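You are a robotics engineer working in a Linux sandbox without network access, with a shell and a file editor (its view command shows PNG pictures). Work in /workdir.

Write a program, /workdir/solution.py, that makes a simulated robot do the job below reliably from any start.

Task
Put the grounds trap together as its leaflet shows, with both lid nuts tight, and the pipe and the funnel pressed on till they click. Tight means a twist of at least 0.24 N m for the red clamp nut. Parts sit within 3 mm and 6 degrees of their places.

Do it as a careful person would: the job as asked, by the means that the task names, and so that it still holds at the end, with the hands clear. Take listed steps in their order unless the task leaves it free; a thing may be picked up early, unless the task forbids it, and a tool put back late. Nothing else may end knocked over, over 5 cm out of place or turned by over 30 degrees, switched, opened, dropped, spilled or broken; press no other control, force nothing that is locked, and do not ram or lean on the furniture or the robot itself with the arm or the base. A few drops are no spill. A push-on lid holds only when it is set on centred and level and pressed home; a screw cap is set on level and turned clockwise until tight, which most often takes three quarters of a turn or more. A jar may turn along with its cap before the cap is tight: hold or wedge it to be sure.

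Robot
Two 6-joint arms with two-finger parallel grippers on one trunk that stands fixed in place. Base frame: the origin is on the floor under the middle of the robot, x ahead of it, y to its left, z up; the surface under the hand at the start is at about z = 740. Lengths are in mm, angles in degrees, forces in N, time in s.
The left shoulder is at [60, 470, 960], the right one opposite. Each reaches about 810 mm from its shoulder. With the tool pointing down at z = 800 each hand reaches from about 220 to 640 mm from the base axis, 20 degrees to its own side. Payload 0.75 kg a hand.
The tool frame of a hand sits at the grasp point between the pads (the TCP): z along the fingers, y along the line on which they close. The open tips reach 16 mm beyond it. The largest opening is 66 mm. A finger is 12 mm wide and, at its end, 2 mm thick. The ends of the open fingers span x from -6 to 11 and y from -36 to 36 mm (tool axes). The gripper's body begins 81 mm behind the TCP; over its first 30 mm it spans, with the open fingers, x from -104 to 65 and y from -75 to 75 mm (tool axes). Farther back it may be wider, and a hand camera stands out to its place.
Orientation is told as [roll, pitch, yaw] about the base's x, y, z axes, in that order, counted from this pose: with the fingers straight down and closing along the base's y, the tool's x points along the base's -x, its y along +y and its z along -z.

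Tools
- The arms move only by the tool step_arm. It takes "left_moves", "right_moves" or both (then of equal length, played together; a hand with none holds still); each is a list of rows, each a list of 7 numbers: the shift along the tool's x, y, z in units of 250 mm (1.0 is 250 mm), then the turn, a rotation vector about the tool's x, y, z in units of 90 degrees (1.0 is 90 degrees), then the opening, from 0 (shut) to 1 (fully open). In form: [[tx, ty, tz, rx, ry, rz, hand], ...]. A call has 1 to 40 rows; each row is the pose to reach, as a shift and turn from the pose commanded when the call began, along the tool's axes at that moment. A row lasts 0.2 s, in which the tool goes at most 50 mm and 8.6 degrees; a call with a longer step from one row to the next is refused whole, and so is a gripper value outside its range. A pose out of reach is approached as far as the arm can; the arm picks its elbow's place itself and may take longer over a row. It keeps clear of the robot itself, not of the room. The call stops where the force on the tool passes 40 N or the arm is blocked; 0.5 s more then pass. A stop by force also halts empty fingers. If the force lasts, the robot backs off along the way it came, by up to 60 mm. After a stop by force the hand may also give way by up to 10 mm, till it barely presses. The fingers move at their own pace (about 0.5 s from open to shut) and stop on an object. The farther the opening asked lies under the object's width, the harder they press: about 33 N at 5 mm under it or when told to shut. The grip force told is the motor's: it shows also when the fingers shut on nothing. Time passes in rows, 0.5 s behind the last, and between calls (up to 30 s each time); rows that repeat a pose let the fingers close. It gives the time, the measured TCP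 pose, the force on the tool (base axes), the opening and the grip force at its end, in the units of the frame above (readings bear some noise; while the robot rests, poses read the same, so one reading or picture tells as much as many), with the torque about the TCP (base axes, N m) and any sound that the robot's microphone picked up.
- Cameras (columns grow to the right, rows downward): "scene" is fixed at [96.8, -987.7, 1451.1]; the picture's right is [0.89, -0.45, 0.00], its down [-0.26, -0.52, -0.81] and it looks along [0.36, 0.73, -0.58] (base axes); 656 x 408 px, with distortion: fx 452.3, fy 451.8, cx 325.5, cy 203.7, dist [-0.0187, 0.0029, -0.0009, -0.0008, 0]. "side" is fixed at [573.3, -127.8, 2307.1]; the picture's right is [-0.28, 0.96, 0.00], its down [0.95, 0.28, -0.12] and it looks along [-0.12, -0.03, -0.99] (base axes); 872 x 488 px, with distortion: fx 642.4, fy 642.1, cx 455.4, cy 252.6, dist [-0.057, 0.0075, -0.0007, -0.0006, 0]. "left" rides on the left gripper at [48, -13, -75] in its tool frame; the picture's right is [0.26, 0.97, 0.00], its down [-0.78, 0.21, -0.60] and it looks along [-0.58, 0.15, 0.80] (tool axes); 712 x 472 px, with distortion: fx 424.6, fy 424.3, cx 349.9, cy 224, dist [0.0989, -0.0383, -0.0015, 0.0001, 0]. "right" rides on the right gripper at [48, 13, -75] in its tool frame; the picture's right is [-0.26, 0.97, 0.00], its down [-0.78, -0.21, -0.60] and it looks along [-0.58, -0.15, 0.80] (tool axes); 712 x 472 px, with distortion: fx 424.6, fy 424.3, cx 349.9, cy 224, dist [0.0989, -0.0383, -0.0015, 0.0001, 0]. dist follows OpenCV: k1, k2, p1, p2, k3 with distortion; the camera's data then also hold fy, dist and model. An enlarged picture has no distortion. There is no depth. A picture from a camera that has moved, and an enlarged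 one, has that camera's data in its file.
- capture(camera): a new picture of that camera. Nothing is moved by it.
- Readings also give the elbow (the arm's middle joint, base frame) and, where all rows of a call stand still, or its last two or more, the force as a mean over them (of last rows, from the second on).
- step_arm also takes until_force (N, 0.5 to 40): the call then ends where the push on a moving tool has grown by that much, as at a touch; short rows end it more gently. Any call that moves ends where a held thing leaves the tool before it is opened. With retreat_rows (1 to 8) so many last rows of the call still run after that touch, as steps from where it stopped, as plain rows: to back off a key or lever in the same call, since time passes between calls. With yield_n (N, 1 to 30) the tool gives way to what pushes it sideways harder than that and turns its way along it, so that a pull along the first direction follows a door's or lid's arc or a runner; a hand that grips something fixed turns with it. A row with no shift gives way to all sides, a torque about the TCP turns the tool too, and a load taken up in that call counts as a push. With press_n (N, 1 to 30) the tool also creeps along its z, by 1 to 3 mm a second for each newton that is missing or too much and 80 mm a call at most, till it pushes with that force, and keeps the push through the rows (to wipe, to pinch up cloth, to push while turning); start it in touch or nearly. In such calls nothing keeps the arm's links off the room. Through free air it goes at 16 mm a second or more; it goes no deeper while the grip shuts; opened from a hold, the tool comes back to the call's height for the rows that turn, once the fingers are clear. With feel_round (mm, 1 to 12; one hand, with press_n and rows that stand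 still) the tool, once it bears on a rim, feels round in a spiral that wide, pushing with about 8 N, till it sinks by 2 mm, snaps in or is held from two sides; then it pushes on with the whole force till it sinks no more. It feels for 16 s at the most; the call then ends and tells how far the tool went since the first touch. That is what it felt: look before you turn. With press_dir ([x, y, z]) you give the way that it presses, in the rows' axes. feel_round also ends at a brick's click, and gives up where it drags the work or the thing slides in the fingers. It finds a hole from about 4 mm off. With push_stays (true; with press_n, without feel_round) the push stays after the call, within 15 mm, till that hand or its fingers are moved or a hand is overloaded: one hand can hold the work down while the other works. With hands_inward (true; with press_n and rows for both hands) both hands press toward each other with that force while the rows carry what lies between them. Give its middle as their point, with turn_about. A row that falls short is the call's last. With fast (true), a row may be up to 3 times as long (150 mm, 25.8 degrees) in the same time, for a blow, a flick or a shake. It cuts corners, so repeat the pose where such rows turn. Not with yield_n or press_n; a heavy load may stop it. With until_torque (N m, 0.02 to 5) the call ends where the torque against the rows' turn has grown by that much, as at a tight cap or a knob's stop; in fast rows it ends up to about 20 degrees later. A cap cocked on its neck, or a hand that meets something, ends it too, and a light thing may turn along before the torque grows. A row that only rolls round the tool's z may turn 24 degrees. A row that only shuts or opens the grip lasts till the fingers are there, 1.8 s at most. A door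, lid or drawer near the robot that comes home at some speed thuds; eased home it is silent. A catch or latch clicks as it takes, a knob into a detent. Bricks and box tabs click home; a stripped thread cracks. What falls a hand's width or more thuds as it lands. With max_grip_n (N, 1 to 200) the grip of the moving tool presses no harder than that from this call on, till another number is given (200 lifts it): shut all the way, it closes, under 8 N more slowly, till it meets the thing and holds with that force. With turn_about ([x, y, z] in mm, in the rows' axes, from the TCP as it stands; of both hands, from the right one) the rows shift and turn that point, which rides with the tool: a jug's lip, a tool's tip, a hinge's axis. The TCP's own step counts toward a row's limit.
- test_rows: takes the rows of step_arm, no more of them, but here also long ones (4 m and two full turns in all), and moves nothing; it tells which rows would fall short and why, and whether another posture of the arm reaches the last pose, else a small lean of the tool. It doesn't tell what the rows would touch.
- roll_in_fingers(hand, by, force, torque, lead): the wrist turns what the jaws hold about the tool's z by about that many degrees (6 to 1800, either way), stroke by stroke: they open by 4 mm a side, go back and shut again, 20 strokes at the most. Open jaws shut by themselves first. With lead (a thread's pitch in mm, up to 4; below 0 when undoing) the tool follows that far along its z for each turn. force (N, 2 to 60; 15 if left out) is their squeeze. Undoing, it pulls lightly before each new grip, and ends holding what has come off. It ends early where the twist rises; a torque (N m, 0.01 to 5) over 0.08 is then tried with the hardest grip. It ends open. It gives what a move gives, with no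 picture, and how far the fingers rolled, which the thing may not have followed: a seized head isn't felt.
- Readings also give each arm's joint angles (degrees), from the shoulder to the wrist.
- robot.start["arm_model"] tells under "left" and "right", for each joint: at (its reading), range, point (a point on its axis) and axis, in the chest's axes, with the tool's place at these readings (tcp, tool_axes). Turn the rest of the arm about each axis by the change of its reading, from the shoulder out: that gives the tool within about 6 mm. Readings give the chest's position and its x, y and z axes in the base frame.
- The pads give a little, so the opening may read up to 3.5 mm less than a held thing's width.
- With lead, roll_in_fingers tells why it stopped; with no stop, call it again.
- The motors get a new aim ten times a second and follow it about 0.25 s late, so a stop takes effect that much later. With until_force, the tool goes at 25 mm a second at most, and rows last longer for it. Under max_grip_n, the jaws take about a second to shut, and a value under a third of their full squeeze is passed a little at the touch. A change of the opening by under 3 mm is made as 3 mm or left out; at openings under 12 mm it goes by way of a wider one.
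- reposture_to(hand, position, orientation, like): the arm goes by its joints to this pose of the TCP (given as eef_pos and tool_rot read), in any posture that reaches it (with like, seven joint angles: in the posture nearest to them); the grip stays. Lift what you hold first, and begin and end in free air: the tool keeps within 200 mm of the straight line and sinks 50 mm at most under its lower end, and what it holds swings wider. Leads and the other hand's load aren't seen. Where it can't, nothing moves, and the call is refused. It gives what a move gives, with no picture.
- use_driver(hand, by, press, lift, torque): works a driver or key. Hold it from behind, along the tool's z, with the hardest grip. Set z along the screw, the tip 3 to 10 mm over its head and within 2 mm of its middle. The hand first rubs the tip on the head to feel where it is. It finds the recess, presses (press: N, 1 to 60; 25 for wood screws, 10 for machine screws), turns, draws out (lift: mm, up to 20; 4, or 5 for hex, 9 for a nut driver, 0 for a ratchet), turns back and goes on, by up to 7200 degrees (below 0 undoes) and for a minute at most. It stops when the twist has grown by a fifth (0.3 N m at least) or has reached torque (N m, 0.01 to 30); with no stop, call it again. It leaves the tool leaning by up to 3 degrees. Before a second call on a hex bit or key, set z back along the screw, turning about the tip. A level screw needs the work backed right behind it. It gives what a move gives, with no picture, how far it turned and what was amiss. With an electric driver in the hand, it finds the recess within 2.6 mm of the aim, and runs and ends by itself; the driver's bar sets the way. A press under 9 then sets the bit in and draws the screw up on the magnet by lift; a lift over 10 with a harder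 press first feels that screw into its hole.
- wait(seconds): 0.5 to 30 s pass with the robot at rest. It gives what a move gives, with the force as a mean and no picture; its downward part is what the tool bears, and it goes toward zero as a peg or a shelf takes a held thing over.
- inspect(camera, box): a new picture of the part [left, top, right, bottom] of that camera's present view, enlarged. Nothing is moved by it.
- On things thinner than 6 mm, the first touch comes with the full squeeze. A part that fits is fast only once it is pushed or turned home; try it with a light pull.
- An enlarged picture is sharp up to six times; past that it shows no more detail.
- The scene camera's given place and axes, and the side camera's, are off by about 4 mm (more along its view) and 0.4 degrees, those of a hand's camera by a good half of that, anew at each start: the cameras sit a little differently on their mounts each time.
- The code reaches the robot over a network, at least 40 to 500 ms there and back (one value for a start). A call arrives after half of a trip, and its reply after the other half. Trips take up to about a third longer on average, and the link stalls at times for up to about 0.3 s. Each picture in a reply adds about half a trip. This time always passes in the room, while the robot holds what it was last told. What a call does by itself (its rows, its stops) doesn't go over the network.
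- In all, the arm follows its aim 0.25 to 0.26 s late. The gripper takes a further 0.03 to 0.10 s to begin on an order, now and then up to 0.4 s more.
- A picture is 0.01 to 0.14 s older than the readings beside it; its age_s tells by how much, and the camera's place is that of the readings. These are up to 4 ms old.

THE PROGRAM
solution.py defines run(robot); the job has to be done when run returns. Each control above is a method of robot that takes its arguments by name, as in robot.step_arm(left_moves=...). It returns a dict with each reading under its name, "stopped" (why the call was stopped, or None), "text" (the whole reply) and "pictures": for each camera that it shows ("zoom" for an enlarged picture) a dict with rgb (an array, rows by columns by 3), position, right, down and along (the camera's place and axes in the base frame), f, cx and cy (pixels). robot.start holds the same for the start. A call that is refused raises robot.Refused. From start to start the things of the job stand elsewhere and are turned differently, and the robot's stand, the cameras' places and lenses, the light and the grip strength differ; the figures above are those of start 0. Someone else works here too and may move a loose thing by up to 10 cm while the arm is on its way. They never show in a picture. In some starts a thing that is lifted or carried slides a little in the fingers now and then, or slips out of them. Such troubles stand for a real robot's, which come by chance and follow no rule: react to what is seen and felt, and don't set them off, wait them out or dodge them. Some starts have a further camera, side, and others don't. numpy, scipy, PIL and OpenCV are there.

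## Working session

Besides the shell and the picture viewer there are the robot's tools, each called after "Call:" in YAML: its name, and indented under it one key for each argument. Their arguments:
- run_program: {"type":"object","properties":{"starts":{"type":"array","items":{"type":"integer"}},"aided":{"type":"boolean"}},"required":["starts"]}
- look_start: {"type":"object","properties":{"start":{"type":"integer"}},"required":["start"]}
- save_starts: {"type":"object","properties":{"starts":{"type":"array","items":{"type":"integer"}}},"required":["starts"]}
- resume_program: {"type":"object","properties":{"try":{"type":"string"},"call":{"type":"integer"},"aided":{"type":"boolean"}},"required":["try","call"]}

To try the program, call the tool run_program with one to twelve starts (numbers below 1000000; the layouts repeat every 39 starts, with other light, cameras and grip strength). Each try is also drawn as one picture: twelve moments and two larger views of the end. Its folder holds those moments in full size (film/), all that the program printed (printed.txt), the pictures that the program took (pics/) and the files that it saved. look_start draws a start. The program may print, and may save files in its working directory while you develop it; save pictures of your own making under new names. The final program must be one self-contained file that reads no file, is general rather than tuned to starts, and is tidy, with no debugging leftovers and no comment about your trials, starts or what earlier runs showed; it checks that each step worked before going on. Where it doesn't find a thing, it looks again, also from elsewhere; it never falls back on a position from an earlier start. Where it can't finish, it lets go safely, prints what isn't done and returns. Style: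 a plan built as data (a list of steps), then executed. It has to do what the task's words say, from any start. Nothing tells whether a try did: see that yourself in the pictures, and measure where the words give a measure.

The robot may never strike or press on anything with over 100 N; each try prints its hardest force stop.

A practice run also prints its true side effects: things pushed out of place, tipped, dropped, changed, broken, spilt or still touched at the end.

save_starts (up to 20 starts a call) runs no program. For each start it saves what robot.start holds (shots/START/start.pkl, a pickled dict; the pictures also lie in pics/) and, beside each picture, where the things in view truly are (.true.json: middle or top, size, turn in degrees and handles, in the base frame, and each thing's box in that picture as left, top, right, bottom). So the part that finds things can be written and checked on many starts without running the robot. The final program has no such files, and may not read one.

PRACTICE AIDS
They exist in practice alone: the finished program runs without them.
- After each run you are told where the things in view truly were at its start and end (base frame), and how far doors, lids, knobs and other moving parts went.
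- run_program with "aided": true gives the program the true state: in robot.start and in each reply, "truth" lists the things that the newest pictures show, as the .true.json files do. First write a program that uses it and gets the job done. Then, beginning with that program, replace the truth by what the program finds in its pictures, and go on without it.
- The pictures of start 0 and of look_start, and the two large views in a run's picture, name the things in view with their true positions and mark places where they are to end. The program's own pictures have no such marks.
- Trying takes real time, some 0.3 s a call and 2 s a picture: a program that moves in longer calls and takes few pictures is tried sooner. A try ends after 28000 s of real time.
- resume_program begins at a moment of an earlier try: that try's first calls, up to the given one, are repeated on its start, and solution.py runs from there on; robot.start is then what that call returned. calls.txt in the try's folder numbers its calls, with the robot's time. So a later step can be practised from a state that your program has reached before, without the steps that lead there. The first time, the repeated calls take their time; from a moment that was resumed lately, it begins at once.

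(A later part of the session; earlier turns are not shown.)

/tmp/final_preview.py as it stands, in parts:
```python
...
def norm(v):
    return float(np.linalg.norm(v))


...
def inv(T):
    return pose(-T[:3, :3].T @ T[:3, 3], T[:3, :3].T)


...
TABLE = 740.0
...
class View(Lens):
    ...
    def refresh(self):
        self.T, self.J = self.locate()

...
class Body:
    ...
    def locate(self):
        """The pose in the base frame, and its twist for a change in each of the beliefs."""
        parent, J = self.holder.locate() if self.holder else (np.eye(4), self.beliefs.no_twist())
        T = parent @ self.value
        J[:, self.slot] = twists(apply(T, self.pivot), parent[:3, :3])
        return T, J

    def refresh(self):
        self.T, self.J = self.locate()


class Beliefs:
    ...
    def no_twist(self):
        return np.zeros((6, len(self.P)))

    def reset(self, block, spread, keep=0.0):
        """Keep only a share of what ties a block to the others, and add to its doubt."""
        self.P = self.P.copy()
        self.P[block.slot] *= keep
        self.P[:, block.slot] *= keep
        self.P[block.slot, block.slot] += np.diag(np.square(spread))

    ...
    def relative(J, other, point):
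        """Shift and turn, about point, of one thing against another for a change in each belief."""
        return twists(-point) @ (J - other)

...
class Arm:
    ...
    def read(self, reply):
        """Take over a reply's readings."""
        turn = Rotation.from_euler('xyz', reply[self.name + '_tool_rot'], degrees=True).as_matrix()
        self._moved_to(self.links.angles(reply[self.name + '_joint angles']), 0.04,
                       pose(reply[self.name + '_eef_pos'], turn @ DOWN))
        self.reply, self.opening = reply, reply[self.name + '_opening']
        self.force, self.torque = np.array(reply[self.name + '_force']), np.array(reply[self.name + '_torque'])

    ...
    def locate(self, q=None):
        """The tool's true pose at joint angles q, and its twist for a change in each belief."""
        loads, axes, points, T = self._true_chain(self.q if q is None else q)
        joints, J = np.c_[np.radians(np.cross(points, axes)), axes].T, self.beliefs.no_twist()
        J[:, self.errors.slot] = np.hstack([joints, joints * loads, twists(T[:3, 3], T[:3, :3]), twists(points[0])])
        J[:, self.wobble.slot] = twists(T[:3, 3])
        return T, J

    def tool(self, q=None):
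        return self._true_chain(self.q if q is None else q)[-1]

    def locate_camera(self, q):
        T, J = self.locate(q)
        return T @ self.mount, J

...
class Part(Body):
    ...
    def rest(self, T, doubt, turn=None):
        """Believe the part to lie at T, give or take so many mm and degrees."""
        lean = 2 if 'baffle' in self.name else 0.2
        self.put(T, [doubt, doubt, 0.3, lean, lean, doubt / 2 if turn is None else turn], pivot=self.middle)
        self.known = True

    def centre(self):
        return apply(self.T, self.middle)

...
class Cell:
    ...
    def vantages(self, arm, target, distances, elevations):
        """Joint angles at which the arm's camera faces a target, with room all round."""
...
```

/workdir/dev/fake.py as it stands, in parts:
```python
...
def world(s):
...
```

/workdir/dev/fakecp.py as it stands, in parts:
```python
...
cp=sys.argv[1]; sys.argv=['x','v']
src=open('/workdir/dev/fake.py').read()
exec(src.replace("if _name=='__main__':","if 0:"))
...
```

```bash
cd /workdir && cat dev/fake.py dev/hook.py dev/mk.sh dev/strip.py && cat src/a_geom.py
```

```text
# kinematic fake: planning only.  fake.py 0 1 2 ... (v = verbose)
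import sys,traceback,os
exec(open('/workdir/dev/lib.py').read())
VERB='v' in sys.argv
LOG=[]
def dbg(*a):
    LOG.append(a)
    if VERB: print('   ',*a)
class R: pass
def world(s):
    r=R(); r.start=pickle.load(open(f'/workdir/shots/{s}/start.pkl','rb')); cell=Cell(r); th=things(s)
    for k,n in dict(tank='tank',white='white baffle',orange='orange baffle',basket='basket',lid='lid',pipe='standpipe',nut0='first nut',nut1='second nut',funnel='funnel').items():
        p,t=cell.parts[n],th[k]; x,y,z=t['centre']
        if k=='pipe' and t['tilt']>45: p.rest(flat(x,y,TABLE+19.5,t['yaw']+90)@pose(-35*X,rot(Y*90)),1,1)
        else: p.rest(flat(x,y,TABLE,t['yaw'])@p.stands[0],1,1)
    o,w=cell.parts['orange baffle'],cell.parts['white baffle']; ac=o.centre()-w.centre()
    cell.set_bench(flat(*w.T[:2,3],TABLE,np.degrees(np.arctan2(-ac[0],ac[1]))))
    for a in cell.arms.values(): a.q=a.parked.astype(float).copy(); a.in_step=True; a.friction.terms*=0
    seed=int(os.environ.get('SEED',0))
    if seed:
        g=np.random.default_rng(seed*100+s)
        for a in cell.arms.values():
            a.errors.value=a.errors.value.copy(); a.errors.value[:6]=g.normal(0,[.9,.45,.6,2.2,1.8,2]); a.errors.value[6:12]=g.normal(0,[0,.25,.2,.1,.1,0])
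        for p in cell.known():
            if 'baffle' not in p.name: p.rest(shifted(p.T,np.r_[g.normal(0,2.5,2),0]),1,1)
        if seed>=10:
            cell.known(); p=cell.parts[g.choice(['lid','basket','standpipe','first nut','second nut','funnel'])]
            for _ in range(200):
                a=g.uniform(0,6.3); T=shifted(turned(p.T,Z*g.uniform(-20,20)),g.uniform(40,100)*np.array([np.cos(a),np.sin(a),0]))
                pts=apply(T,p.points)
                if cell.on_bench(pts,5).all() and cell.clearance(pts,cell.solids(p),table=False)>8 and min(norm((T[:3,3]-a.links.shoulder)[:2]) for a in cell.arms.values())<650:
                    p.rest(T,1,1); N['moved']=p.name; break
    return cell
N=dict(rows=0,calls=0,pics=0,take=0,slide=0,worst=99,where='')
def follow(self,path,free=True,forces=None,**o):
    N['calls']+=1+len(path)//40; N['rows']+=len(path)+3*free
    if free:
        c=min(CELL.arm_clearance(self,q) for q in path[::2])
        if c<N['worst']: N['worst']=c; N['where']=traceback.extract_stack()[-3].name
    self.q=np.array(path[-1]); return None
def grip(self,op):
    N['calls']+=1; self.asked=self.opening=float(op)
    if op==0:
        t=self.tool()[:3,3]; p=min(CELL.known(),key=lambda p:min(norm((p.T@g)[:3,3]-t) for g in p.grips) if len(p.grips) else 20); self.opening=p.width-1
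def roll(self,angle,step=0,**o):
    self.q=self.q.copy(); self.q[5]=angle; self.opening=32; N['calls']+=1; N['rows']+=15
    for r in range(0,360,45):
        c=CELL.arm_clearance(self,self.q+np.eye(6)[5]*r)
        if c<N['worst']: N['worst']=c; N['where']='roll'
    return 'torque' if 'until_torque' in o and 'press_n' not in o else None
def call(self,*a,**k): self.reply={'stopped':'torque','time':0}
Arm.roll,Arm.call=roll,call
R.roll_in_fingers=None
def feel(self,goal,step,force):
    self.follow(self.path_to(goal,step),free=False); return False
def look(self,cams,parts,around=None):
    N['pics']+=len(cams); self.known(); return {p:list(cams) for p in parts}
Arm.follow,Arm.grip,Arm.feel,Cell.look=follow,grip,feel,look
Arm.resync=Arm.ease=lambda s:None
Arm.push=Arm.feel_round=lambda s,*a:True
def lower(arm,at):
    arm.follow(arm.path_to(at(0),5),free=False); return 0
_take,_slide=take,slide
def take(cell,part,onward):
    N['take']+=1; return _take(cell,part,onward)
def slide(*a):
    N['slide']+=1; return _slide(*a)
WAY=[]
_clear=clear_way
def clear_way(cell,way):
    WAY[:]=list(way); return _clear(cell,way)
def plot(cell,tag):
    im=np.full((640,1500,3),255,np.uint8); f=lambda p:np.rint(np.c_[(800-p[:,1]),(760-p[:,0])]).astype(np.int32)
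    for b in cell.fixtures: cv2.polylines(im,[f(apply(b.T,corners_of(b.low,b.high)[[0,2,6,4]]))],True,(128,128,128),2)
    cv2.polylines(im,[f(apply(cell.bench,corners_of((*BENCH[0],0),(*BENCH[1],0))[[0,2,6,4]]))],True,(0,128,128),2)
    for p in cell.known():
        for u in f(apply(p.T,p.points)): cv2.circle(im,tuple(u),3,(0,0,200) if 'nut' in p.name else (200,0,0) if p.name=='funnel' else (0,0,0),-1)
    for T in WAY[::3]+WAY[-1:]: cv2.polylines(im,[f(apply(T,corners_of((-140,-85,0),(140,85,0))[[0,2,6,4]]))],True,(0,180,0),2)
    cv2.putText(im,tag,(10,50),0,1.8,(0,0,255),3); return cv2.resize(im,None,fx=.3,fy=.3,interpolation=cv2.INTER_AREA)
if _name=='__main__':
  ims=[]
  for s in [int(a) for a in sys.argv[1:] if a.isdigit()]:
    CELL=cell=world(s); N.update(rows=0,calls=0,pics=0,take=0,slide=0,worst=99); t0=time.process_time(); LOG.clear(); res='ok'; ims.append(plot(cell,str(s)))
    try:
        for row in PLAN[3:]:
            if VERB: print(row[0],'%.0fs'%(time.process_time()-t0))
            globals()[row[1].__name__](cell,*[cell.parts[row[2]]] if row[2] else [])
            if row[1].__name__=='bring_tank': ims.append(plot(cell,str(s))); tk=N['take']
    except Trouble as e:
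        res='FAIL %s: %s'%(row[0],e)
        if VERB: traceback.print_exc()
        if len(ims)%2: ims.append(plot(cell,str(s))); tk=-1
    print(s,res,'rows %d'%N['rows'],'calls %d pics %d takes %d (clear %d) slides %d arms %.0f %s cpu %.0f'%(N['calls'],N['pics'],N['take'],tk,N['slide'],N['worst'],N['where'],time.process_time()-t0),cell.tank.T[:2,3].round(),round(yaw_of(cell.tank.T)),N.get('moved',''),'maxcost %.0f'%max([float(l[-1].split()[1]) for l in LOG if l[0]=='grasp']+[0]),flush=True)
  cv2.imwrite(f'/workdir/v/plan{s}.png',ims[-1])


# ---------------- dev hooks (never part of the final program) ----------------
import pickle as _pk, time as _tm, os as _os, traceback as _tb
np.set_printoptions(precision=1, suppress=True, linewidth=220)


class Spy:
    def __init__(s, robot, calls=0):
        s._r, s.start, s.Refused, s.calls, s.log, s.truth, s.pics = robot, robot.start, robot.Refused, calls, [], {}, 0
        s.note(robot.start)

    def note(s, reply):
        seen = {}
        for t in reply.get('truth') or []:
            seen[t['name']] = seen.get(t['name'], 0) + 1
            s.truth[t['name'], seen[t['name']]] = t

    def __getattr__(s, name):
        if name.startswith('_'):

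        def call(**kw):
            reply = getattr(s._r, name)(**kw)
            s.calls += 1
            s.pics += name in ('capture', 'inspect')
            s.note(reply)
            s.log.append((s.calls, name, kw, {k: v for k, v in reply.items() if k != 'pictures'}))
            return reply
        return call

    def __getstate__(s):
        return {'calls': s.calls, 'truth': s.truth, 'pics': s.pics}

    def __setstate__(s, d):
        s.__dict__.update(d)


_learn, _fric = Friction.learn, []
def _learn_spy(self, loads, way, error):
    _fric.append((id(self), loads, way, error, self.offset(loads, way)))
    _learn(self, loads, way, error)
Friction.learn = _learn_spy

_observe, CELL = Beliefs.observe, [None]
def _overlay(view, bodies, screens):
    im = view.rgb[:, :, ::-1].copy()
    cs, _ = cv2.findContours(1 - view.free, cv2.RETR_LIST, cv2.CHAIN_APPROX_NONE)
    cv2.drawContours(im, cs, -1, (255, 0, 255), 1)
    for b in bodies:
        t = Trace(view, b, screens)
        if len(t.points):
            t.search(1.2)
            for p, n, q in zip(t.pixels, t.normals, t.odds(0.25)[1].max(1)):
                d = np.array([-n[1], n[0]]) * 2
                cv2.line(im, tuple(np.rint((p - d) * 16).astype(int)), tuple(np.rint((p + d) * 16).astype(int)), (0, 200, 0) if q > 0.3 else (0, 0, 255), 1, cv2.LINE_AA, 4)
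    return im


def _observe_spy(self, views, bodies, screens):
    cell = CELL[0]
    n = cell.robot.calls
    _os.makedirs('look', exist_ok=True)
    slim = []
    for v in views:
        c = object.__new__(View); c.__dict__.update({k: x for k, x in v.__dict__.items() if k not in ('tones', '_slopes')}); slim.append(c)
    _pk.dump((cell, slim, bodies, screens), open(f'look/{n:03d}.pkl', 'wb'))
    before = [b.locate()[0] for b in bodies]
    seen = {(v, b): Trace(v, b, screens).seen for v in views for b in bodies}
    t0 = _tm.process_time()
    m = _observe(self, views, bodies, screens)
    text = []
    for b, T in zip(bodies, before):
        g = gap(T, b.T)
        text.append('%s %s d%.1f/%.1f' % (b.name[:6], ','.join('%.2f(%d)' % (m.get((v, b), 0), seen[v, b]) for v in views), norm(g[0]), norm(g[1])))
    dbg('look %.1fs' % (_tm.process_time() - t0), ' | '.join(text))
    cv2.imwrite(f'look/{n:03d}.jpg', np.hstack([cv2.resize(_overlay(v, bodies, screens), (712, 472)) for v in views]), [1, 92])
    return m
Beliefs.observe = _observe_spy


def dbg(*a):
    with open('dbg.txt', 'a') as f:
        print('[%d]' % CELL[0].robot.calls, *a, file=f)


def checkpoint(cell, tag):
    _pk.dump(cell, open(f'cp_{cell.robot.calls:03d}.pkl', 'wb'))
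    dbg('== checkpoint', tag, 't=%.0f' % max(a.reply['time'] for a in cell.arms.values()), 'pics', cell.robot.pics)


def restore(robot, path):
    cell = _pk.load(open(path, 'rb'))
    old = cell.robot
    spy = Spy(robot, old.calls); spy.truth, spy.pics = old.truth, old.pics
    cell.robot = spy
    for a in cell.arms.values():
        a.robot = spy
    CELL[0] = cell
    for a in cell.arms.values():
        d = np.array(robot.start[a.name + '_eef_pos']) - a.reply[a.name + '_eef_pos'], robot.start[a.name + '_opening'] - a.opening
        dbg('restored', a.name, *d)
        assert norm(d[0]) < 8 and abs(d[1]) < 3, 'replay diverged'
        a.read(robot.start)
    return cell


def finish_log():
    _pk.dump((CELL[0].robot.log, _fric), open('log.pkl', 'wb'))


NAMES = {'grounds trap tank': 'tank', 'strainer basket': 'basket', 'trap lid': 'lid', 'white standpipe': 'standpipe', 'blue inlet funnel': 'funnel',
         'white baffle': 'white baffle', 'orange baffle': 'orange baffle', 'red clamp nut': 'nut'}


def tru(cell, part):
    """Truth of a part in the tank's true frame (aided runs only)."""
    tr = cell.robot.truth
    tank = next((t for t in tr.values() if t['name'] == 'grounds trap tank'), None)
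    out = []
    for t in tr.values():
        if tank and NAMES.get(t['name']) and part.name.endswith(NAMES[t['name']]):
            p = apply(inv(flat(*tank['centre'][:2], TABLE, tank['yaw'])), t['centre'])
            out.append('TRUE %s yaw %.1f tilt %.1f' % (p, wrap(t['yaw'] - tank['yaw']), t.get('tilt', -1)))
    return ' '.join(out)


def txt(arm):
    return [l[:200] for l in arm.reply['text'].split('\n') if not l.startswith(('left_', 'right_', 'chest', 'time', 'stops so', 'left joints', 'right joints'))]


_cell_init, _run = Cell.__init__, run
def _cell_spy(self, robot):
    CELL[0] = self
    _cell_init(self, robot)
Cell.__init__ = _cell_spy

_carry_out = carry_out
def carry_out(cell, *a):
    checkpoint(cell, 'step %s' % (a,))
    return _carry_out(cell, *a)


def guarded(f, *a):
    try:
        f(*a)
    except SystemExit:
        pass
    except BaseException:
        dbg(_tb.format_exc()); print(_tb.format_exc()[-600:])
    finally:
        c = CELL[0]
        dbg('END', 't=%.0f' % max(a.reply['time'] for a in c.arms.values()), 'pics', c.robot.pics, 'cpu %.0f' % _tm.process_time())
        finish_log()


def run(robot):
    guarded(_run, Spy(robot))
#!/bin/bash
# usage: mk.sh            -> final solution.py
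#        mk.sh extra.py.. -> dev build with hooks
cd /workdir
if [ $# -eq 0 ]; then python3 dev/strip.py; else cat dev/head.py src/*.py dev/hook.py "$@" > solution.py; fi
python3 -c "import ast;ast.parse(open('solution.py').read())"
# src/*.py -> solution.py without the debugging statements
import ast,glob
s=''.join(open(f).read() for f in sorted(glob.glob('/workdir/src/*.py')))
drop=set()
for n in ast.walk(ast.parse(s)):
    if isinstance(n,ast.Expr) and isinstance(n.value,ast.Call) and getattr(n.value.func,'id','') in ('dbg','checkpoint'):
        drop|=set(range(n.lineno,n.end_lineno+1))
s=''.join(l for i,l in enumerate(s.splitlines(True),1) if i not in drop)
t=ast.parse(s)
for f in ast.walk(t):
    if isinstance(f,ast.FunctionDef):
        st={n.id for n in ast.walk(f) if isinstance(n,ast.Name) and isinstance(n.ctx,ast.Store)}|{a.arg for a in f.args.args}
        ld={n.id for n in ast.walk(f) if isinstance(n,ast.Name) and isinstance(n.ctx,ast.Load)}
        if st-ld-{'_','self'}: print('unused in',f.name,st-ld-{'_','self'})
import re
for n in ast.walk(t):
    if isinstance(n,(ast.FunctionDef,ast.ClassDef)) and not n.name.startswith('__') and len(re.findall(r'\b'+n.name+r'\b',s))<2: print('unused def',n.name)
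for n in t.body:
    if isinstance(n,ast.Assign):
        for m in ast.walk(n.targets[0]):
            if isinstance(m,ast.Name) and len(re.findall(r'\b'+m.id+r'\b',s))<2: print('unused const',m.id)
for w in ('dbg','checkpoint','tru(','txt(','_tb','truth'):
    if w in s: print('LEFT',w)
print('lines',s.count('\n'),'longest',max(map(len,s.splitlines())))
open('/workdir/solution.py','w').write(s)
import contextlib
import itertools
from functools import partial

import cv2
import numpy as np
from scipy.linalg import block_diag
from scipy.ndimage import map_coordinates
from scipy.spatial import ConvexHull
from scipy.spatial.transform import Rotation

# ----------------------------------------------------------------------------------------------
# Poses: 4 x 4 matrices, lengths in mm, angles in degrees
# ----------------------------------------------------------------------------------------------

X, Y, Z = np.eye(3)
DOWN = np.diag([-1.0, 1.0, -1.0])


def norm(v):
    return float(np.linalg.norm(v))


def unit(v):
    return v / np.maximum(np.linalg.norm(v, axis=-1, keepdims=True), 1e-12)


def wrap(angle, period=360.0):
    return (angle + period / 2) % period - period / 2


def rot(vector):
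    """Rotation matrix of a rotation vector in degrees."""
    return cv2.Rodrigues(np.radians(np.asarray(vector, float)))[0]


def rotvec(matrix):
    return Rotation.from_matrix(matrix[:3, :3]).as_rotvec(degrees=True)


def pose(position=(0, 0, 0), rotation=None):
    T = np.eye(4)
    T[:3, 3] = position
    if rotation is not None:
        T[:3, :3] = rotation
    return T


def flat(x, y, z, yaw):
    return pose((x, y, z), rot(Z * yaw))


def yaw_of(T):
    return float(np.degrees(np.arctan2(T[1, 0], T[0, 0])))


def tilt_of(T):
    return float(np.degrees(np.arccos(np.clip(T[2, 2], -1, 1))))


def inv(T):
    return pose(-T[:3, :3].T @ T[:3, 3], T[:3, :3].T)


def apply(T, points):
    return np.asarray(points, float) @ T[:3, :3].T + T[:3, 3]


def placed(poses, points):
    """The points at each of many poses."""
    return points @ poses[:, :3, :3].transpose(0, 2, 1) + poses[:, None, :3, 3]


def thinned(points, spacing):
    return points[np.unique(np.rint(points / spacing), axis=0, return_index=True)[1]]


def shifted(T, shift):
    return pose(T[:3, 3] + shift, T[:3, :3])


def turned(T, vector, pivot=None):
    """T turned by a rotation vector (base axes) about a point, by default its own origin."""
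    pivot = T[:3, 3] if pivot is None else np.asarray(pivot, float)
    R = rot(vector)
    return pose(pivot + R @ (T[:3, 3] - pivot), R @ T[:3, :3])


def gap(A, B):
    """Shift and rotation vector (base axes) that take pose A to pose B."""
    return B[:3, 3] - A[:3, 3], rotvec(B[:3, :3] @ A[:3, :3].T)


def between(A, B, share):
    shift, turn = gap(A, B)
    return shifted(turned(A, turn * share), shift * share)


def swing(a, b):
    """Shortest rotation vector that takes direction a to direction b."""
    axis = np.cross(a, b)
    return unit(axis) * np.degrees(np.arctan2(norm(axis), np.dot(a, b)))
```

```bash
cd /workdir && cat src/e_belief.py; cut -c1-190 runs/037_start53/dbg.txt | head -30
```

```text
# ----------------------------------------------------------------------------------------------
# Beliefs: one Kalman filter over the poses of parts and cameras and the arms' errors
# ----------------------------------------------------------------------------------------------

def twists(point, axes=np.eye(3)):
    """Twists about the base's origin of unit shifts along axes and unit turns about them at point."""
    J = np.zeros((6, 6))
    J[:3, :3] = J[3:, 3:] = axes
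    J[:3, 3:] = np.radians(np.cross(point, axes.T)).T
    return J


class Numbers:
    """Some numbers among the beliefs."""

    def __init__(self, beliefs, spread):
        self.value, self.spread = np.zeros(len(spread)), np.array(spread, float)
        beliefs.add(self, spread)

    def nudge(self, step):
        self.value = self.value + step


class Body:
    """A pose among the beliefs: of a fixed camera or a part, which may be in an arm's hand.

    It counts as seen where a view shows at least so many mm of its edges, and enough of them match.
    """

    least, enough = 40.0, 0.4

    def __init__(self, beliefs, shape=None):
        self.beliefs, self.shape, self.holder, self.pivot = beliefs, shape, None, np.zeros(3)
        self.value = self.T = np.eye(4)
        beliefs.add(self, np.zeros(6))

    def put(self, T, spread, holder=None, pivot=(0, 0, 0)):
        """Start afresh at pose T; spread is the doubt in its shifts and its turns about pivot.

        With a holder, T and spread are in the axes of that arm's tool.
        """
        self.value, self.holder, self.pivot = T, holder, np.array(pivot, float)
        self.beliefs.reset(self, spread)
        self.refresh()

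    def nudge(self, step):
        self.value = shifted(turned(self.value, step[3:], apply(self.value, self.pivot)), step[:3])

    def locate(self):
        """The pose in the base frame, and its twist for a change in each of the beliefs."""
        parent, J = self.holder.locate() if self.holder else (np.eye(4), self.beliefs.no_twist())
        T = parent @ self.value
        J[:, self.slot] = twists(apply(T, self.pivot), parent[:3, :3])
        return T, J

    def refresh(self):
        self.T, self.J = self.locate()


class Beliefs:
    """All that is estimated, with its covariance P, and the ways to correct it by pictures."""

    def __init__(self):
        self.blocks, self.P, self.moved = [], np.zeros((0, 0)), np.zeros(0)
        self.chance = np.random.default_rng(0)

    def add(self, block, spread):
        block.slot = slice(len(self.P), len(self.P) + len(spread))
        self.blocks.append(block)
        self.P, self.moved = np.pad(self.P, (0, len(spread))), np.pad(self.moved, (0, len(spread)))
        self.reset(block, spread)

    def no_twist(self):
        return np.zeros((6, len(self.P)))

    def reset(self, block, spread, keep=0.0):
        """Keep only a share of what ties a block to the others, and add to its doubt."""
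        self.P = self.P.copy()
        self.P[block.slot] *= keep
        self.P[:, block.slot] *= keep
        self.P[block.slot, block.slot] += np.diag(np.square(spread))

    def loosen(self, block, spread):
        self.reset(block, spread, 1.0)

    def save(self):
        return self.P, self.moved, [block.value for block in self.blocks]

    def restore(self, saved):
        self.P, self.moved, values = saved
        for block, value in zip(self.blocks, values):
            block.value = value

    @staticmethod
    def relative(J, other, point):
        """Shift and turn, about point, of one thing against another for a change in each belief."""
        return twists(-point) @ (J - other)

    def doubt(self, body, other, point):
        """Standard deviation of body's shift and turn against other, about point."""
        G = self.relative(body.locate()[1], other.locate()[1], point)
        return np.sqrt(np.maximum(np.diag(G @ self.P @ G.T), 0))

    def _step(self, pulls, origin):
        """One Gauss-Newton step on pulls, with P as the covariance about origin; gives the surprise."""
        rows, Hs, gs = [], [], []
        for trace, (H, g) in pulls:
            sight = trace.centre - trace.view.eye()
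            floor = np.diag(np.repeat([0.7, 0.15] if trace.view.stale else [0.12, 0.04], 3) ** 2)
            floor[:3, :3] += np.outer(sight, sight) * 0.002 ** 2
            soften = np.linalg.inv(np.eye(6) + H @ floor)
            rows.append(self.relative(trace.body.J, trace.view.J, trace.centre))
            Hs.append(soften @ H)
            gs.append(soften @ g)
        G, H, done = np.vstack(rows), block_diag(*Hs), self.moved - origin
        PG = self.P @ G.T
        gain = np.linalg.inv(np.eye(len(H)) + H @ G @ PG)
        strain = gain @ (np.concatenate(gs) + H @ G @ done)
        step = PG @ strain - done
        self.moved = self.moved + step
        for block in self.blocks:
            block.nudge(step[block.slot])
        for item in {item for trace, _ in pulls for item in (trace.view, trace.body)}:
            item.refresh()
        self._gained = PG, gain @ H
        return float(strain @ G @ PG @ strain)

    def _fit(self, pairs, screens, reaches, origin):
        """Lay the bodies' edges on those of the views; gives the last traces and the surprise."""
        traces, surprise = [], 0.0
        for reach in reaches:
            traces = [trace for trace in (Trace(view, body, screens) for view, body in pairs) if trace.seen > 15]
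            if not traces:
                return [], 0.0
            for trace in traces:
                trace.search(reach)
            for narrow in (0.6, 0.5, 0.4, 0.33, 0.25, 0.25):
                surprise = self._step([(trace, trace.pull(narrow)) for trace in traces], origin)
        PG, weight = self._gained
        self.P = self.P - PG @ ((weight + weight.T) / 2) @ PG.T
        return traces, surprise

    def _guesses(self, trace, count):
        """Likely shifts and turns of a body in a view, and the reach (mm) that a fit from them needs."""
        G = self.relative(trace.body.J, trace.view.J, trace.centre)
        cover = G @ self.P @ G.T + 1e-6 * np.eye(6)
        some = np.arange(0, len(trace.points), len(trace.points) // 160 + 1)
        flow, scale = trace.flow()[some], float(np.median(trace.scale))
        slide = flow.mean(0)
        wander = slide @ cover @ slide.T
        bend = np.sqrt(np.einsum('nij,jk,nik->n', flow - slide, cover, flow - slide).mean())
        far = np.sqrt(np.linalg.eigvalsh(wander)[-1])
        if max(far, bend) < max(0.7 * scale, 1.2):
            return [np.zeros(6)], 2.5
        blur = int(np.clip(max(far / 5, bend / 4, scale * 0.7), 1, 8))
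        span = int(min(3.2 * far, 220) / blur) + 2
        shifts = np.stack(np.meshgrid(*[np.arange(-span, span + 1) * blur] * 2), -1)
        follow = cover @ slide.T @ np.linalg.inv(wander)
        unlikely = np.einsum('abi,ij,abj->ab', shifts, np.linalg.inv(wander + blur ** 2 * np.eye(2)), shifts)
        shapes = self.chance.multivariate_normal(np.zeros(6), cover, int(np.clip(8 * (bend / blur) ** 2, 1, 60)))
        shapes[0], found = 0, []
        for twist in shapes - shapes @ (follow @ slide).T:
            moved = shifted(turned(trace.body.T, twist[3:], trace.centre), twist[:3])
            pixels = trace.view.project(apply(moved, trace.points[some]))
            score = trace.view.sweep(pixels, trace.normals[some], trace.lengths[some], span, blur) - 0.006 * unlikely
            for _ in range(count):
                v, u = np.unravel_index(score.argmax(), score.shape)
                found.append((score[v, u], pixels + shifts[v, u] - trace.pixels[some]))
                score[max(v - 2, 0):v + 3, max(u - 2, 0):u + 3] = -np.inf
        ways = []
        for _, way in sorted(found, key=lambda entry: -entry[0]):
            if len(ways) < count and all(np.abs(way - other).mean() > 1.5 * blur for other in ways):
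                ways.append(way)
        A = flow.reshape(-1, 6)
        solver = np.linalg.solve(A.T @ A + len(A) * 0.1 * blur ** 2 * np.linalg.inv(cover), A.T)
        return [solver @ way.ravel() for way in ways], float(np.clip(2.5 * blur / scale, 3, 12))

    def lock(self, view, body, screens, count=3):
        """Look for a body in a view, about where it is believed to be; gives the match if found, else 0."""
        for item in (view, body, *screens):
            item.refresh()
        trace = Trace(view, body, screens)
        if trace.seen < body.least:
            return 0.0
        start = best = self.save()
        merit, match = -np.inf, 0.0
        guesses, reach = self._guesses(trace, count)
        for twist in guesses:
            firm = np.diag([1e2] * 6)
            self._step([(trace, (firm, firm @ twist))], start[1])
            for screen in screens:
                screen.refresh()
            traces, surprise = self._fit([(view, body)], screens, sorted({reach, 2.5, 1.2}, reverse=True), start[1])
            if traces and traces[0].seen >= body.least and surprise < 45:
                share = traces[0].match()
                if share > body.enough and share - 0.004 * surprise > merit:
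                    merit, match, best = share - 0.004 * surprise, share, self.save()
            self.restore(start)
            view.refresh()
            body.refresh()
        self.restore(best)
        for item in (view, body, *screens):
            item.refresh()
        return match

    def observe(self, views, bodies, screens):
        """Correct the beliefs by the views; gives the match of each view and body that agree."""
        P, origin = self.P, self.moved
        matches = {(view, body): self.lock(view, body, screens) for body in bodies
                   for view in sorted(views, key=lambda view: -Trace(view, body, screens).seen)}
        matches = {pair: match for pair, match in matches.items() if match}
        if len(matches) > 1:
            locked, self.P = self.save(), P
            if not self._fit(list(matches), screens, (2, 1.2), origin)[0]:
                self.restore(locked)
        for item in (*views, *screens):
            item.refresh()
        return matches
[0] == checkpoint step (<function find_tank at 0x7fdf57da4900>, None) t=0 pics 0
[6]   try tank [ 390. -120.] 0 match 0.00 seen 3027
[6]   try tank [ 384. -108.] 171 match 0.00 seen 2970
[6]   try tank [ 450. -222.] -86 match 0.00 seen 2620
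[6]   try tank [390. -84.] 171 match 0.00 seen 2921
[9]   try tank [576. 240.] 171 match 0.71 seen 2454
[9]   try tank [540. 246.] -10 match 0.48 seen 2685
[9]   try tank [528. 252.] -6 match 0.00 seen 2647
[9]   try tank [582. 252.] -174 match 0.00 seen 2436
[9]   try tank [579.1 260.9] 170 match 0.71 seen 2454
[9]   try tank [579.1 260.9] -10 match 0.47 seen 2431
[9] == checkpoint step (<function calibrate at 0x7fdf57da49a0>, None) t=31 pics 2
[12] look 0.4s tank 0.66(2903) d2.8/0.5
[15] look 0.2s tank 0.64(3159) d1.0/0.1
[18] look 0.3s tank 0.68(2882) d0.4/0.1
[20] TROUBLE Missing('the tank is not where it was') 
[22]   try tank [582. 258.] 171 match 0.67 seen 2711
[22]   try tank [516. 348.] 99 match 0.00 seen 2917
[22]   try tank [546. 264.] -10 match 0.50 seen 2584
[22]   try tank [534. 270.] -10 match 0.50 seen 2575
[22]   try tank [581.  261.6] 170 match 0.66 seen 2711
[22]   try tank [581.  261.6] -10 match 0.51 seen 2584
[25] look 0.3s tank 0.64(2923) d0.2/0.1
[28] look 0.1s tank 0.63(3152) d0.1/0.0
[31] look 0.1s tank 0.67(2922) d0.2/0.1
[33] TROUBLE Missing('the tank is not where it was') 
[35]   try tank [582. 258.] 171 match 0.74 seen 2759
[35]   try tank [534. 270.] -10 match 0.51 seen 2676
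[35]   try tank [570. 264.] -17 match 0.50 seen 2599
[35]   try tank [516. 348.] 99 match 0.00 seen 2863
```

```bash
cd /workdir && cat > /tmp/cal.py <<'EOF'
import sys
_name='x'
src=open('/workdir/dev/fake.py').read().replace("if _name=='__main__':","if False:")
exec(src)
def measure(cell,arm,part):
    b=cell.beliefs; part.refresh()
    T,J=arm.locate_camera(arm.q)
    G=b.relative(part.J,J,part.centre())
    d=norm(T[:3,3]-part.centre())/330
    Rm=np.diag(np.r_[[0.3*d,0.3*d,0.8*d*d],[0.1*d]*3]**2)
    K=b.P@G.T@np.linalg.inv(G@b.P@G.T+Rm)
    b.P=b.P-K@G@b.P
def moved(arm,q):
    keep=np.exp(-np.abs(q-arm.q).max()/20); arm.q=q
    arm.beliefs.reset(arm.wobble,arm.wobble.spread*np.sqrt(1-keep**2),keep)
for s in [int(a) for a in sys.argv[1:]]:
    CELL=cell=world(s); tank=cell.tank
    for p in cell.parts.values():
        if p is not tank: p.known=False
    cell.fixtures=cell.fixtures[:1]
    tank.rest(tank.T,30,4)
    out=[]
    for arm in cell.arms.values():
        options=[]
        for dist,el in (((300,370),(45,60,75)),((440,510,580),(25,35,45,60))):
            if len(options)<8:
                options+=[q for q in cell.vantages(arm,tank.centre(),dist,el) if abs(q[3])<60 and arm.tool(q)[2,3]>TABLE+200]
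            out.append(len(options))
        visited=[arm.parked]
        for k in range(3):
            visited.append(max(options,key=lambda q:min(norm((q-at)*(2,2,2,1,1,.5)) for at in visited)))
            moved(arm,visited[-1]); measure(cell,arm,tank)
        moved(arm,arm.parked.astype(float))
    for arm in cell.arms.values():
        d=[]
        for x,y in ((480,140),(420,400),(270,170)):
            t=np.array([x,y*arm.side,TABLE])
            o=cell.vantages(arm,t,(400,440),(75,85))
            if len(o):
                q=min(o,key=lambda q:norm((q-arm.parked)*(1,1,1,1,1,.3)))
                G=cell.beliefs.relative(arm.locate(q)[1],cell.beliefs.no_twist(),t)[:3]
                d.append(np.sqrt(np.trace(G@cell.beliefs.P@G.T)))
        out.append(np.round(d,1))
    print(s,tank.T[:2,3].round(),out,flush=True)
EOF
timeout 500 python3 /tmp/cal.py $(seq 0 38)
```

```text
0 [ 491. -190.] [10, 10, 29, 29, array([3.8, 4.3, 4.3]), array([3.2, 3.1, 3.1])]
1 [ 479. -122.] [13, 13, 27, 27, array([3.6, 4.1, 4.2]), array([3.2, 3.1, 3. ])]
2 [438.  85.] [29, 29, 15, 15, array([3.1, 3.1, 3. ]), array([3. , 3.3, 3.2])]
3 [548. 100.] [20, 20, 11, 11, array([3.1, 3.1, 3.1]), array([3.5, 3.9, 4. ])]
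4 [420. 141.] [34, 34, 15, 15, array([3.2, 3. , 2.9]), array([3.1, 3.5, 3.5])]
5 [ 517. -166.] [9, 9, 25, 25, array([3.8, 4.3, 4.3]), array([3.2, 3.1, 3.1])]
6 [472. -83.] [17, 17, 25, 25, array([3. , 3.4, 3.3]), array([2.9, 3. , 3. ])]
7 [479. -88.] [16, 16, 25, 25, array([3. , 3.3, 3.3]), array([3. , 3.1, 3. ])]Traceback (most recent call last):
  File "/tmp/cal.py", line 31, in <module>
    visited.append(max(options,key=lambda q:min(norm((q-at)*(2,2,2,1,1,.5)) for at in visited)))
                   ~~~^^^^^^^^^^^^^^^^^^^^^^^^^^^^^^^^^^^^^^^^^^^^^^^^^^^^^^^^^^^^^^^^^^^^^^^^^
ValueError: max() iterable argument is empty
```

```bash
cd /workdir && cat > /tmp/cal2.py <<'EOF'
import sys
_name='x'
src=open('/workdir/dev/fake.py').read().replace("if _name=='__main__':","if False:")
exec(src)
for s in (8,14,11,16):
    CELL=cell=world(s); tank=cell.tank
    for p in cell.parts.values():
        if p is not tank: p.known=False
    cell.fixtures=cell.fixtures[:1]
    arm=cell.arms['right']
    print(s,tank.centre(),cell.lid.centre())
    for d in (370,440,510,580,650,720):
        print(d,[ (len(o:=cell.vantages(arm,tank.centre(),(d,),(e,))),sum(abs(q[3])<60 and arm.tool(q)[2,3]>TABLE+200 for q in o)) for e in (20,25,30,35,45,60)])
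    print('lid',len([q for q in cell.vantages(arm,cell.lid.centre(),(300,370),(45,60,75)) if abs(q[3])<60 and arm.tool(q)[2,3]>TABLE+200]))
EOF
timeout 500 python3 /tmp/cal2.py 2>&1 | sed 's/np.int64//g'; cat src/f_kin.py | head -80
```

```text
8 [607. 292. 812.] [ 437.  -149.   757.9]
370 [(0, 0), (0, 0), (0, 0), (2, (0)), (1, (0)), (0, 0)]
440 [(0, 0), (0, 0), (0, 0), (2, (0)), (3, (0)), (0, 0)]
510 [(1, (0)), (1, (0)), (2, (0)), (2, (0)), (3, (0)), (0, 0)]
580 [(1, (0)), (1, (0)), (2, (0)), (3, (0)), (3, (0)), (0, 0)]
650 [(1, (0)), (2, (0)), (3, (0)), (3, (0)), (4, (2)), (0, 0)]
720 [(3, (0)), (3, (0)), (3, (0)), (4, (0)), (4, (2)), (0, 0)]
lid 30
14 [579. 255. 812.] [ 396.  -166.   757.9]
370 [(0, 0), (0, 0), (0, 0), (1, (0)), (3, (0)), (0, 0)]
440 [(1, (0)), (1, (0)), (1, (0)), (2, (0)), (3, (0)), (0, 0)]
510 [(1, (0)), (1, (0)), (2, (0)), (4, (0)), (3, (0)), (0, 0)]
580 [(1, (0)), (2, (0)), (3, (0)), (4, (0)), (3, (0)), (0, 0)]
650 [(3, (0)), (4, (0)), (4, (0)), (3, (0)), (4, (2)), (0, 0)]
720 [(4, (0)), (4, (0)), (4, (0)), (5, (0)), (4, (2)), (0, 0)]
lid 36
11 [520. 240. 812.] [ 459.  -148.   757.9]
370 [(0, 0), (0, 0), (1, (0)), (2, (0)), (3, (0)), (3, (3))]
440 [(0, 0), (1, (0)), (2, (0)), (3, (0)), (4, (0)), (3, (3))]
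510 [(1, (0)), (1, (0)), (3, (0)), (3, (0)), (4, (0)), (3, (3))]
580 [(1, (0)), (3, (0)), (3, (0)), (4, (0)), (4, (0)), (1, (1))]
650 [(1, (0)), (4, (0)), (4, (0)), (4, (0)), (5, (1)), (1, (1))]
720 [(4, (0)), (4, (0)), (4, (0)), (5, (0)), (5, (1)), (0, 0)]
lid 28
16 [478. 276. 812.] [ 703.  -184.   757.9]
370 [(0, 0), (0, 0), (0, 0), (2, (0)), (4, (0)), (3, (3))]
440 [(0, 0), (0, 0), (2, (0)), (2, (0)), (4, (0)), (3, (3))]
510 [(0, 0), (1, (0)), (2, (0)), (2, (0)), (4, (0)), (3, (3))]
580 [(1, (0)), (2, (0)), (2, (0)), (3, (0)), (4, (0)), (1, (1))]
650 [(2, (0)), (2, (0)), (3, (0)), (4, (0)), (4, (0)), (0, 0)]
720 [(4, (0)), (4, (0)), (4, (0)), (4, (0)), (4, (0)), (0, 0)]
lid 11


# ----------------------------------------------------------------------------------------------
# Kinematics: waist, shoulder, elbow, forearm roll, wrist pitch, wrist roll
# ----------------------------------------------------------------------------------------------

class Linkage:
    """One arm's geometry; the left arm's mirrored joints are counted like the right arm's."""

    JOINTS = [0, 1, 3, 4, 5, 6]

    def __init__(self, model, chest):
        points = np.array(model['point'], float)
        side = np.sign(model['axis'][0][2])
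        self.signs = np.array([side, 1, 1, side, 1, side])
        self.low, self.high = np.sort(np.array(model['range'])[self.JOINTS] * self.signs[:, None], 1).T
        self.shoulder = points[1] + np.round(chest, -1)
        upper = points[3] - points[1]
        self.upper, self.fore = norm(upper), norm(points[5] - points[3])
        self.hand = norm(np.array(model['tcp']) - points[5])
        at = self.angles(model['at'])
        ahead = upper @ rot(Z * at[0])[:, 0]
        self.crook = np.degrees(np.arctan2(ahead, upper[2])) - at[1]

    def angles(self, readings):
        return np.array(readings, float)[self.JOINTS] * self.signs

    def chain(self, q):
        """Each joint's axis and a point on it, and the tool's pose."""
        waist = rot(Z * q[0])
        elbow = self.shoulder + self.upper * (waist @ rot(Y * (q[1] + self.crook)))[:, 2]
        forearm = waist @ rot(Y * (q[1] + q[2])) @ rot(Z * q[3])
        wrist = elbow + self.fore * forearm[:, 2]
        tool = forearm @ rot(Y * q[4]) @ rot(Z * q[5])
        axes = np.array([Z, waist[:, 1], waist[:, 1], forearm[:, 2], forearm[:, 1], tool[:, 2]])
        points = np.array([self.shoulder, self.shoulder, elbow, wrist, wrist, wrist])
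        return axes, points, pose(wrist + self.hand * tool[:, 2], tool)

    def forward(self, q):
        return self.chain(q)[2]

    def jacobian(self, q):
        """The TCP's shift and the tool's turn (base axes) for a degree in each joint."""
        axes, points, T = self.chain(q)
        return np.c_[np.radians(np.cross(axes, T[:3, 3] - points)), axes].T

    def loads(self, q):
        """The share of its greatest load by gravity that each joint bears."""
        upper, fore, roll, pitch = np.radians([q[..., 1] + self.crook, q[..., 1] + q[..., 2], q[..., 3], q[..., 4]])
        hand = np.cos(pitch) * np.sin(fore) + np.sin(pitch) * np.cos(roll) * np.cos(fore)
        elbow = np.sin(fore) + 0.2 * hand
        wrist = np.sin(pitch) * np.cos(fore) + np.cos(pitch) * np.cos(roll) * np.sin(fore)
        return np.moveaxis(np.array([0 * fore, 0.6 * np.sin(upper) + 0.4 * elbow, elbow,
                                     np.sin(pitch) * np.sin(roll) * np.sin(fore), wrist, 0 * fore]), 0, -1)

    def inverse(self, T):
        """Joint angles (elbow up, wrist bent down) of one pose or many, and the reach to spare."""
        R = T[..., :3, :3]
        wrist = T[..., :3, 3] - self.hand * R[..., 2] - self.shoulder
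        out, span = np.hypot(wrist[..., 0], wrist[..., 1]), np.linalg.norm(wrist, axis=-1)
        waist = np.arctan2(wrist[..., 1], wrist[..., 0])
        bend = np.arccos(np.clip((span ** 2 - self.upper ** 2 - self.fore ** 2) / (2 * self.upper * self.fore), -1, 1))
        upper = np.arctan2(out, wrist[..., 2]) - np.arctan2(self.fore * np.sin(bend), self.upper + self.fore * np.cos(bend))
        c, s, cf, sf = np.cos(waist), np.sin(waist), np.cos(upper + bend), np.sin(upper + bend)
        forearm = np.stack([np.stack([c * cf, s * cf, -sf], -1), np.stack([-s, c, 0 * c], -1),
                            np.stack([c * sf, s * sf, cf], -1)], -2)
        M = forearm @ R
        crook = np.radians(self.crook)
        q = np.stack([waist, upper - crook, bend + crook, np.arctan2(M[..., 1, 2], M[..., 0, 2]),
                      np.arccos(np.clip(M[..., 2, 2], -1, 1)), np.arctan2(M[..., 2, 1], -M[..., 2, 0])], -1)
        return np.degrees(q), self.upper + self.fore - span
```

```bash
cd /workdir && for r in runs/034_start6 runs/036_start94 runs/037_start43 runs/037_start60; do echo $r; grep -B1 ' confirm ' $r/dbg.txt | cut -c1-170 | grep -v '^--'; done; grep -n -e tilt_of -e 'swing(' -e on_plane -r src dev --include=*.py | cut -c1-140
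```

```text
runs/034_start6
[268] look 0.5s tank 0.65(1089),0.62(2025) d0.1/0.0 | white  0.85(135),0.80(479) d1.1/0.3
[268] confirm white baffle [ 0.5 -0.3 -0.6] [-0.3  0.1 -0.1] TRUE [-14.   -0.7  66. ] yaw 0.0 tilt 0.0
[297] look 0.6s tank 0.74(829),0.61(1727) d0.0/0.0 | orange 0.76(218),0.90(248) d1.6/0.3
[297] confirm orange baffle [-0.9 -1.2 -0.3] [ 0.1 -0.2 -0.2] TRUE [51.2  1.3 67. ] yaw 0.0 tilt 0.0
[327] look 0.5s tank 0.77(643),0.60(1493) d0.0/0.0 | basket 0.72(778),0.82(981) d0.9/0.3
[327] confirm basket [-0.6 -0.7  0.2] [0.1 0.3 0.1] TRUE [-78.6   0.4  80. ] yaw -180.0 tilt 0.0
[355] look 0.7s tank 0.60(508),0.00(35) d0.2/0.0 | lid 0.89(1051),0.71(819) d2.3/0.1
[355] confirm lid [ 1.4 -1.5 -0.9] [0.1 0.1 0.1] TRUE [  1.1  -0.9 148. ] yaw 0.0 tilt 0.0
[404] look 0.5s tank 0.00(14),0.53(71) d0.3/0.1 | lid 0.87(180),0.85(489) d0.1/0.0 | first  0.68(191),0.58(170) d0.6/0.1
[404] confirm first nut [-0.5 -0.1 -0.4] [0.1 0.  0. ] TRUE [303.2   9.    8. ] yaw -176.0 tilt 0.0 TRUE [-156.2   -0.   143. ] yaw 68.0 tilt 0.0
[453] look 0.6s tank 0.70(40),0.00(14) d0.5/0.0 | lid 0.97(356),0.62(313) d0.4/0.0 | second 0.42(171),0.66(190) d1.5/0.2
[453] confirm second nut [-0.2  0.2 -1.2] [ 0.   0.2 -0. ] TRUE [156.2   0.  143. ] yaw 16.0 tilt 0.0 TRUE [-156.2   -0.   143. ] yaw 68.0 tilt 0.0
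runs/036_start94
[244] look 0.7s tank 0.68(988),0.57(2080) d0.1/0.0 | white  0.85(135),0.59(328) d1.2/0.7
[244] confirm white baffle [ 0.6 -0.6 -0.5] [0.7 0.  0.2] TRUE [-14.9   0.4  66. ] yaw 0.0 tilt 0.0
[276] look 0.5s tank 0.62(1078),0.57(1529) d0.1/0.0 | orange 0.65(125),0.67(213) d1.0/0.9
[276] confirm orange baffle [-0.2  0.1 -0.5] [ 0.7 -0.1  0.5] TRUE [50.2  0.2 67. ] yaw 0.0 tilt 0.0
[306] look 0.5s tank 0.66(651),0.63(1779) d0.2/0.0 | basket 0.73(749),0.70(913) d1.6/0.1
[306] confirm basket [ 1.6 -0.4 -0.1] [-0.1  0.  -0. ] TRUE [-80.6   1.4  80. ] yaw -180.0 tilt 0.0
[339] look 0.6s tank 0.60(461),0.00(0) d0.2/0.1 | lid 0.86(1093),0.63(766) d1.8/0.6
[339] confirm lid [ 0.8  1.7 -0. ] [-0.3 -0.5  0.2] TRUE [ -0.    1.4 148. ] yaw 0.0 tilt 0.0
[392] look 0.6s tank 0.61(59),0.00(41) d0.3/0.1 | lid 0.79(128),0.81(336) d0.2/0.1 | first  0.69(189),0.63(162) d0.9/0.2
[392] confirm first nut [-0.7 -0.5 -0.4] [0.1 0.1 0. ] TRUE [155.6  -1.4 143. ] yaw 91.0 tilt 0.0 TRUE [ -84.9 -213.5    8. ] yaw -128.0 tilt 0.0
[450] look 0.5s tank 0.00(8),0.00(16) d0.3/0.0 | lid 0.42(152),0.00(112) d0.2/0.0 | second 0.66(171),0.65(190) d1.4/0.2
[450] confirm second nut [-0.9  0.6 -0.3] [-0.1  0.1  0. ] TRUE [156.3   0.6 143. ] yaw 92.0 tilt 0.0 TRUE [-155.6   -1.3  143. ] yaw 88.0 tilt 0.0
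runs/037_start43
[304] look 0.4s tank 0.59(893),0.62(1780) d0.2/0.0 | white  0.90(105),0.82(483) d1.0/0.2
[304] confirm white baffle [ 0.6 -0.7 -0.5] [0.2 0.  0. ] TRUE [-15.1  -0.9  66. ] yaw 0.0 tilt 0.0
[333] look 0.4s tank 0.49(880),0.57(1574) d0.2/0.0 | orange 0.80(204),0.91(250) d0.6/0.3
[333] confirm orange baffle [ 0.4 -0.4 -0.4] [ 0.2  0.2 -0. ] TRUE [50.1 -0.5 67. ] yaw 0.0 tilt 0.0
[362] look 0.5s tank 0.74(638),0.67(1505) d0.2/0.0 | basket 0.70(740),0.87(1048) d1.1/0.2
[362] confirm basket [ 0.8 -0.4  0.3] [0.1 0.1 0.1] TRUE [-81.2   0.7  80. ] yaw -180.0 tilt 0.0
[400] look 0.5s tank 0.57(334),0.00(38) d0.2/0.0 | lid 0.67(997),0.68(709) d1.0/0.1
[400] confirm lid [ 0.5 -0.6 -0.5] [ 0.   0.1 -0. ] TRUE [  0.9  -1.1 148. ] yaw 0.0 tilt 0.0
[455] look 0.3s tank 0.00(34),0.00(14) d0.4/0.0 | lid 0.90(531),0.70(275) d0.4/0.1 | first  0.45(169),0.68(189) d1.5/0.1
[455] confirm first nut [-0.6 -0.1 -1.2] [-0.   0.1 -0. ] TRUE [-515.   147.3    8. ] yaw 36.0 tilt 0.0 TRUE [156.2  -1.9 143. ] yaw -66.0 tilt 0.0
[507] look 0.4s tank 0.00(14),0.00(8) d0.1/0.0 | lid 0.72(179),0.72(502) d0.2/0.0 | second 0.66(189),0.59(170) d0.6/0.1
[507] confirm second nut [-0.1 -0.6 -0.3] [0.  0.1 0. ] TRUE [-156.2    1.9  143. ] yaw -137.0 tilt 0.0 TRUE [156.3  -0.9 143. ] yaw -66.0 tilt 0.0
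runs/037_start60
[181] look 0.5s tank 0.64(875),0.66(1690) d0.1/0.1 | white  0.82(125),0.86(476) d1.3/0.5
[181] confirm white baffle [-0.4 -0.6 -0.5] [ 0.4  0.2 -0. ] TRUE [-15.1  -1.2  66. ] yaw 0.0 tilt 0.0
[208] look 0.5s tank 0.61(874),0.61(1605) d0.0/0.0 | orange 0.77(125),0.91(256) d1.0/0.4
[208] confirm orange baffle [ 0.6 -0.4 -0.6] [ 0.3  0.3 -0. ] TRUE [50.2 -0.6 67. ] yaw 0.0 tilt 0.0
[237] look 0.5s tank 0.80(610),0.64(1624) d0.1/0.0 | basket 0.79(716),0.90(1082) d2.2/0.1
[237] confirm basket [ 2.  -0.7  0.1] [ 0.1  0.1 -0. ] TRUE [-81.8  -0.   80. ] yaw 0.0 tilt 0.0
[269] look 0.6s tank 0.83(519),0.00(35) d0.1/0.0 | lid 0.89(1153),0.82(749) d2.0/0.1
[269] confirm lid [-0.5 -1.8 -0.1] [-0.   0.1  0. ] TRUE [ -1.7  -1.4 148. ] yaw 0.0 tilt 0.0
[339] look 0.3s tank 0.00(0),0.00(14) d0.8/0.0 | lid 0.00(0),0.00(208) d0.7/0.0 | first  0.00(0),0.61(188) d4.2/0.1
[339] confirm first nut [-0.3  3.5  0.3] [-0.1 -0.   0. ] TRUE [-502.7    8.1    8. ] yaw 83.0 tilt 0.0 TRUE [155.8   1.1 143. ] yaw 47.0 tilt 0.0
[387] look 0.3s tank 0.00(37),0.52(57) d0.3/0.0 | lid 0.82(254),0.71(474) d0.2/0.1 | second 0.67(191),0.60(171) d1.0/0.2
[387] confirm second nut [-1.1 -0.  -0.1] [0.1 0.  0. ] TRUE [-155.8   -1.1  143. ] yaw -177.0 tilt 0.0 TRUE [155.8   1.1 143. ] yaw 47.0 tilt 0.0
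src/a_geom.py:57:def tilt_of(T):
src/a_geom.py:99:def swing(a, b):
src/d_vision.py:44:    def on_plane(self, pixels, z):
```

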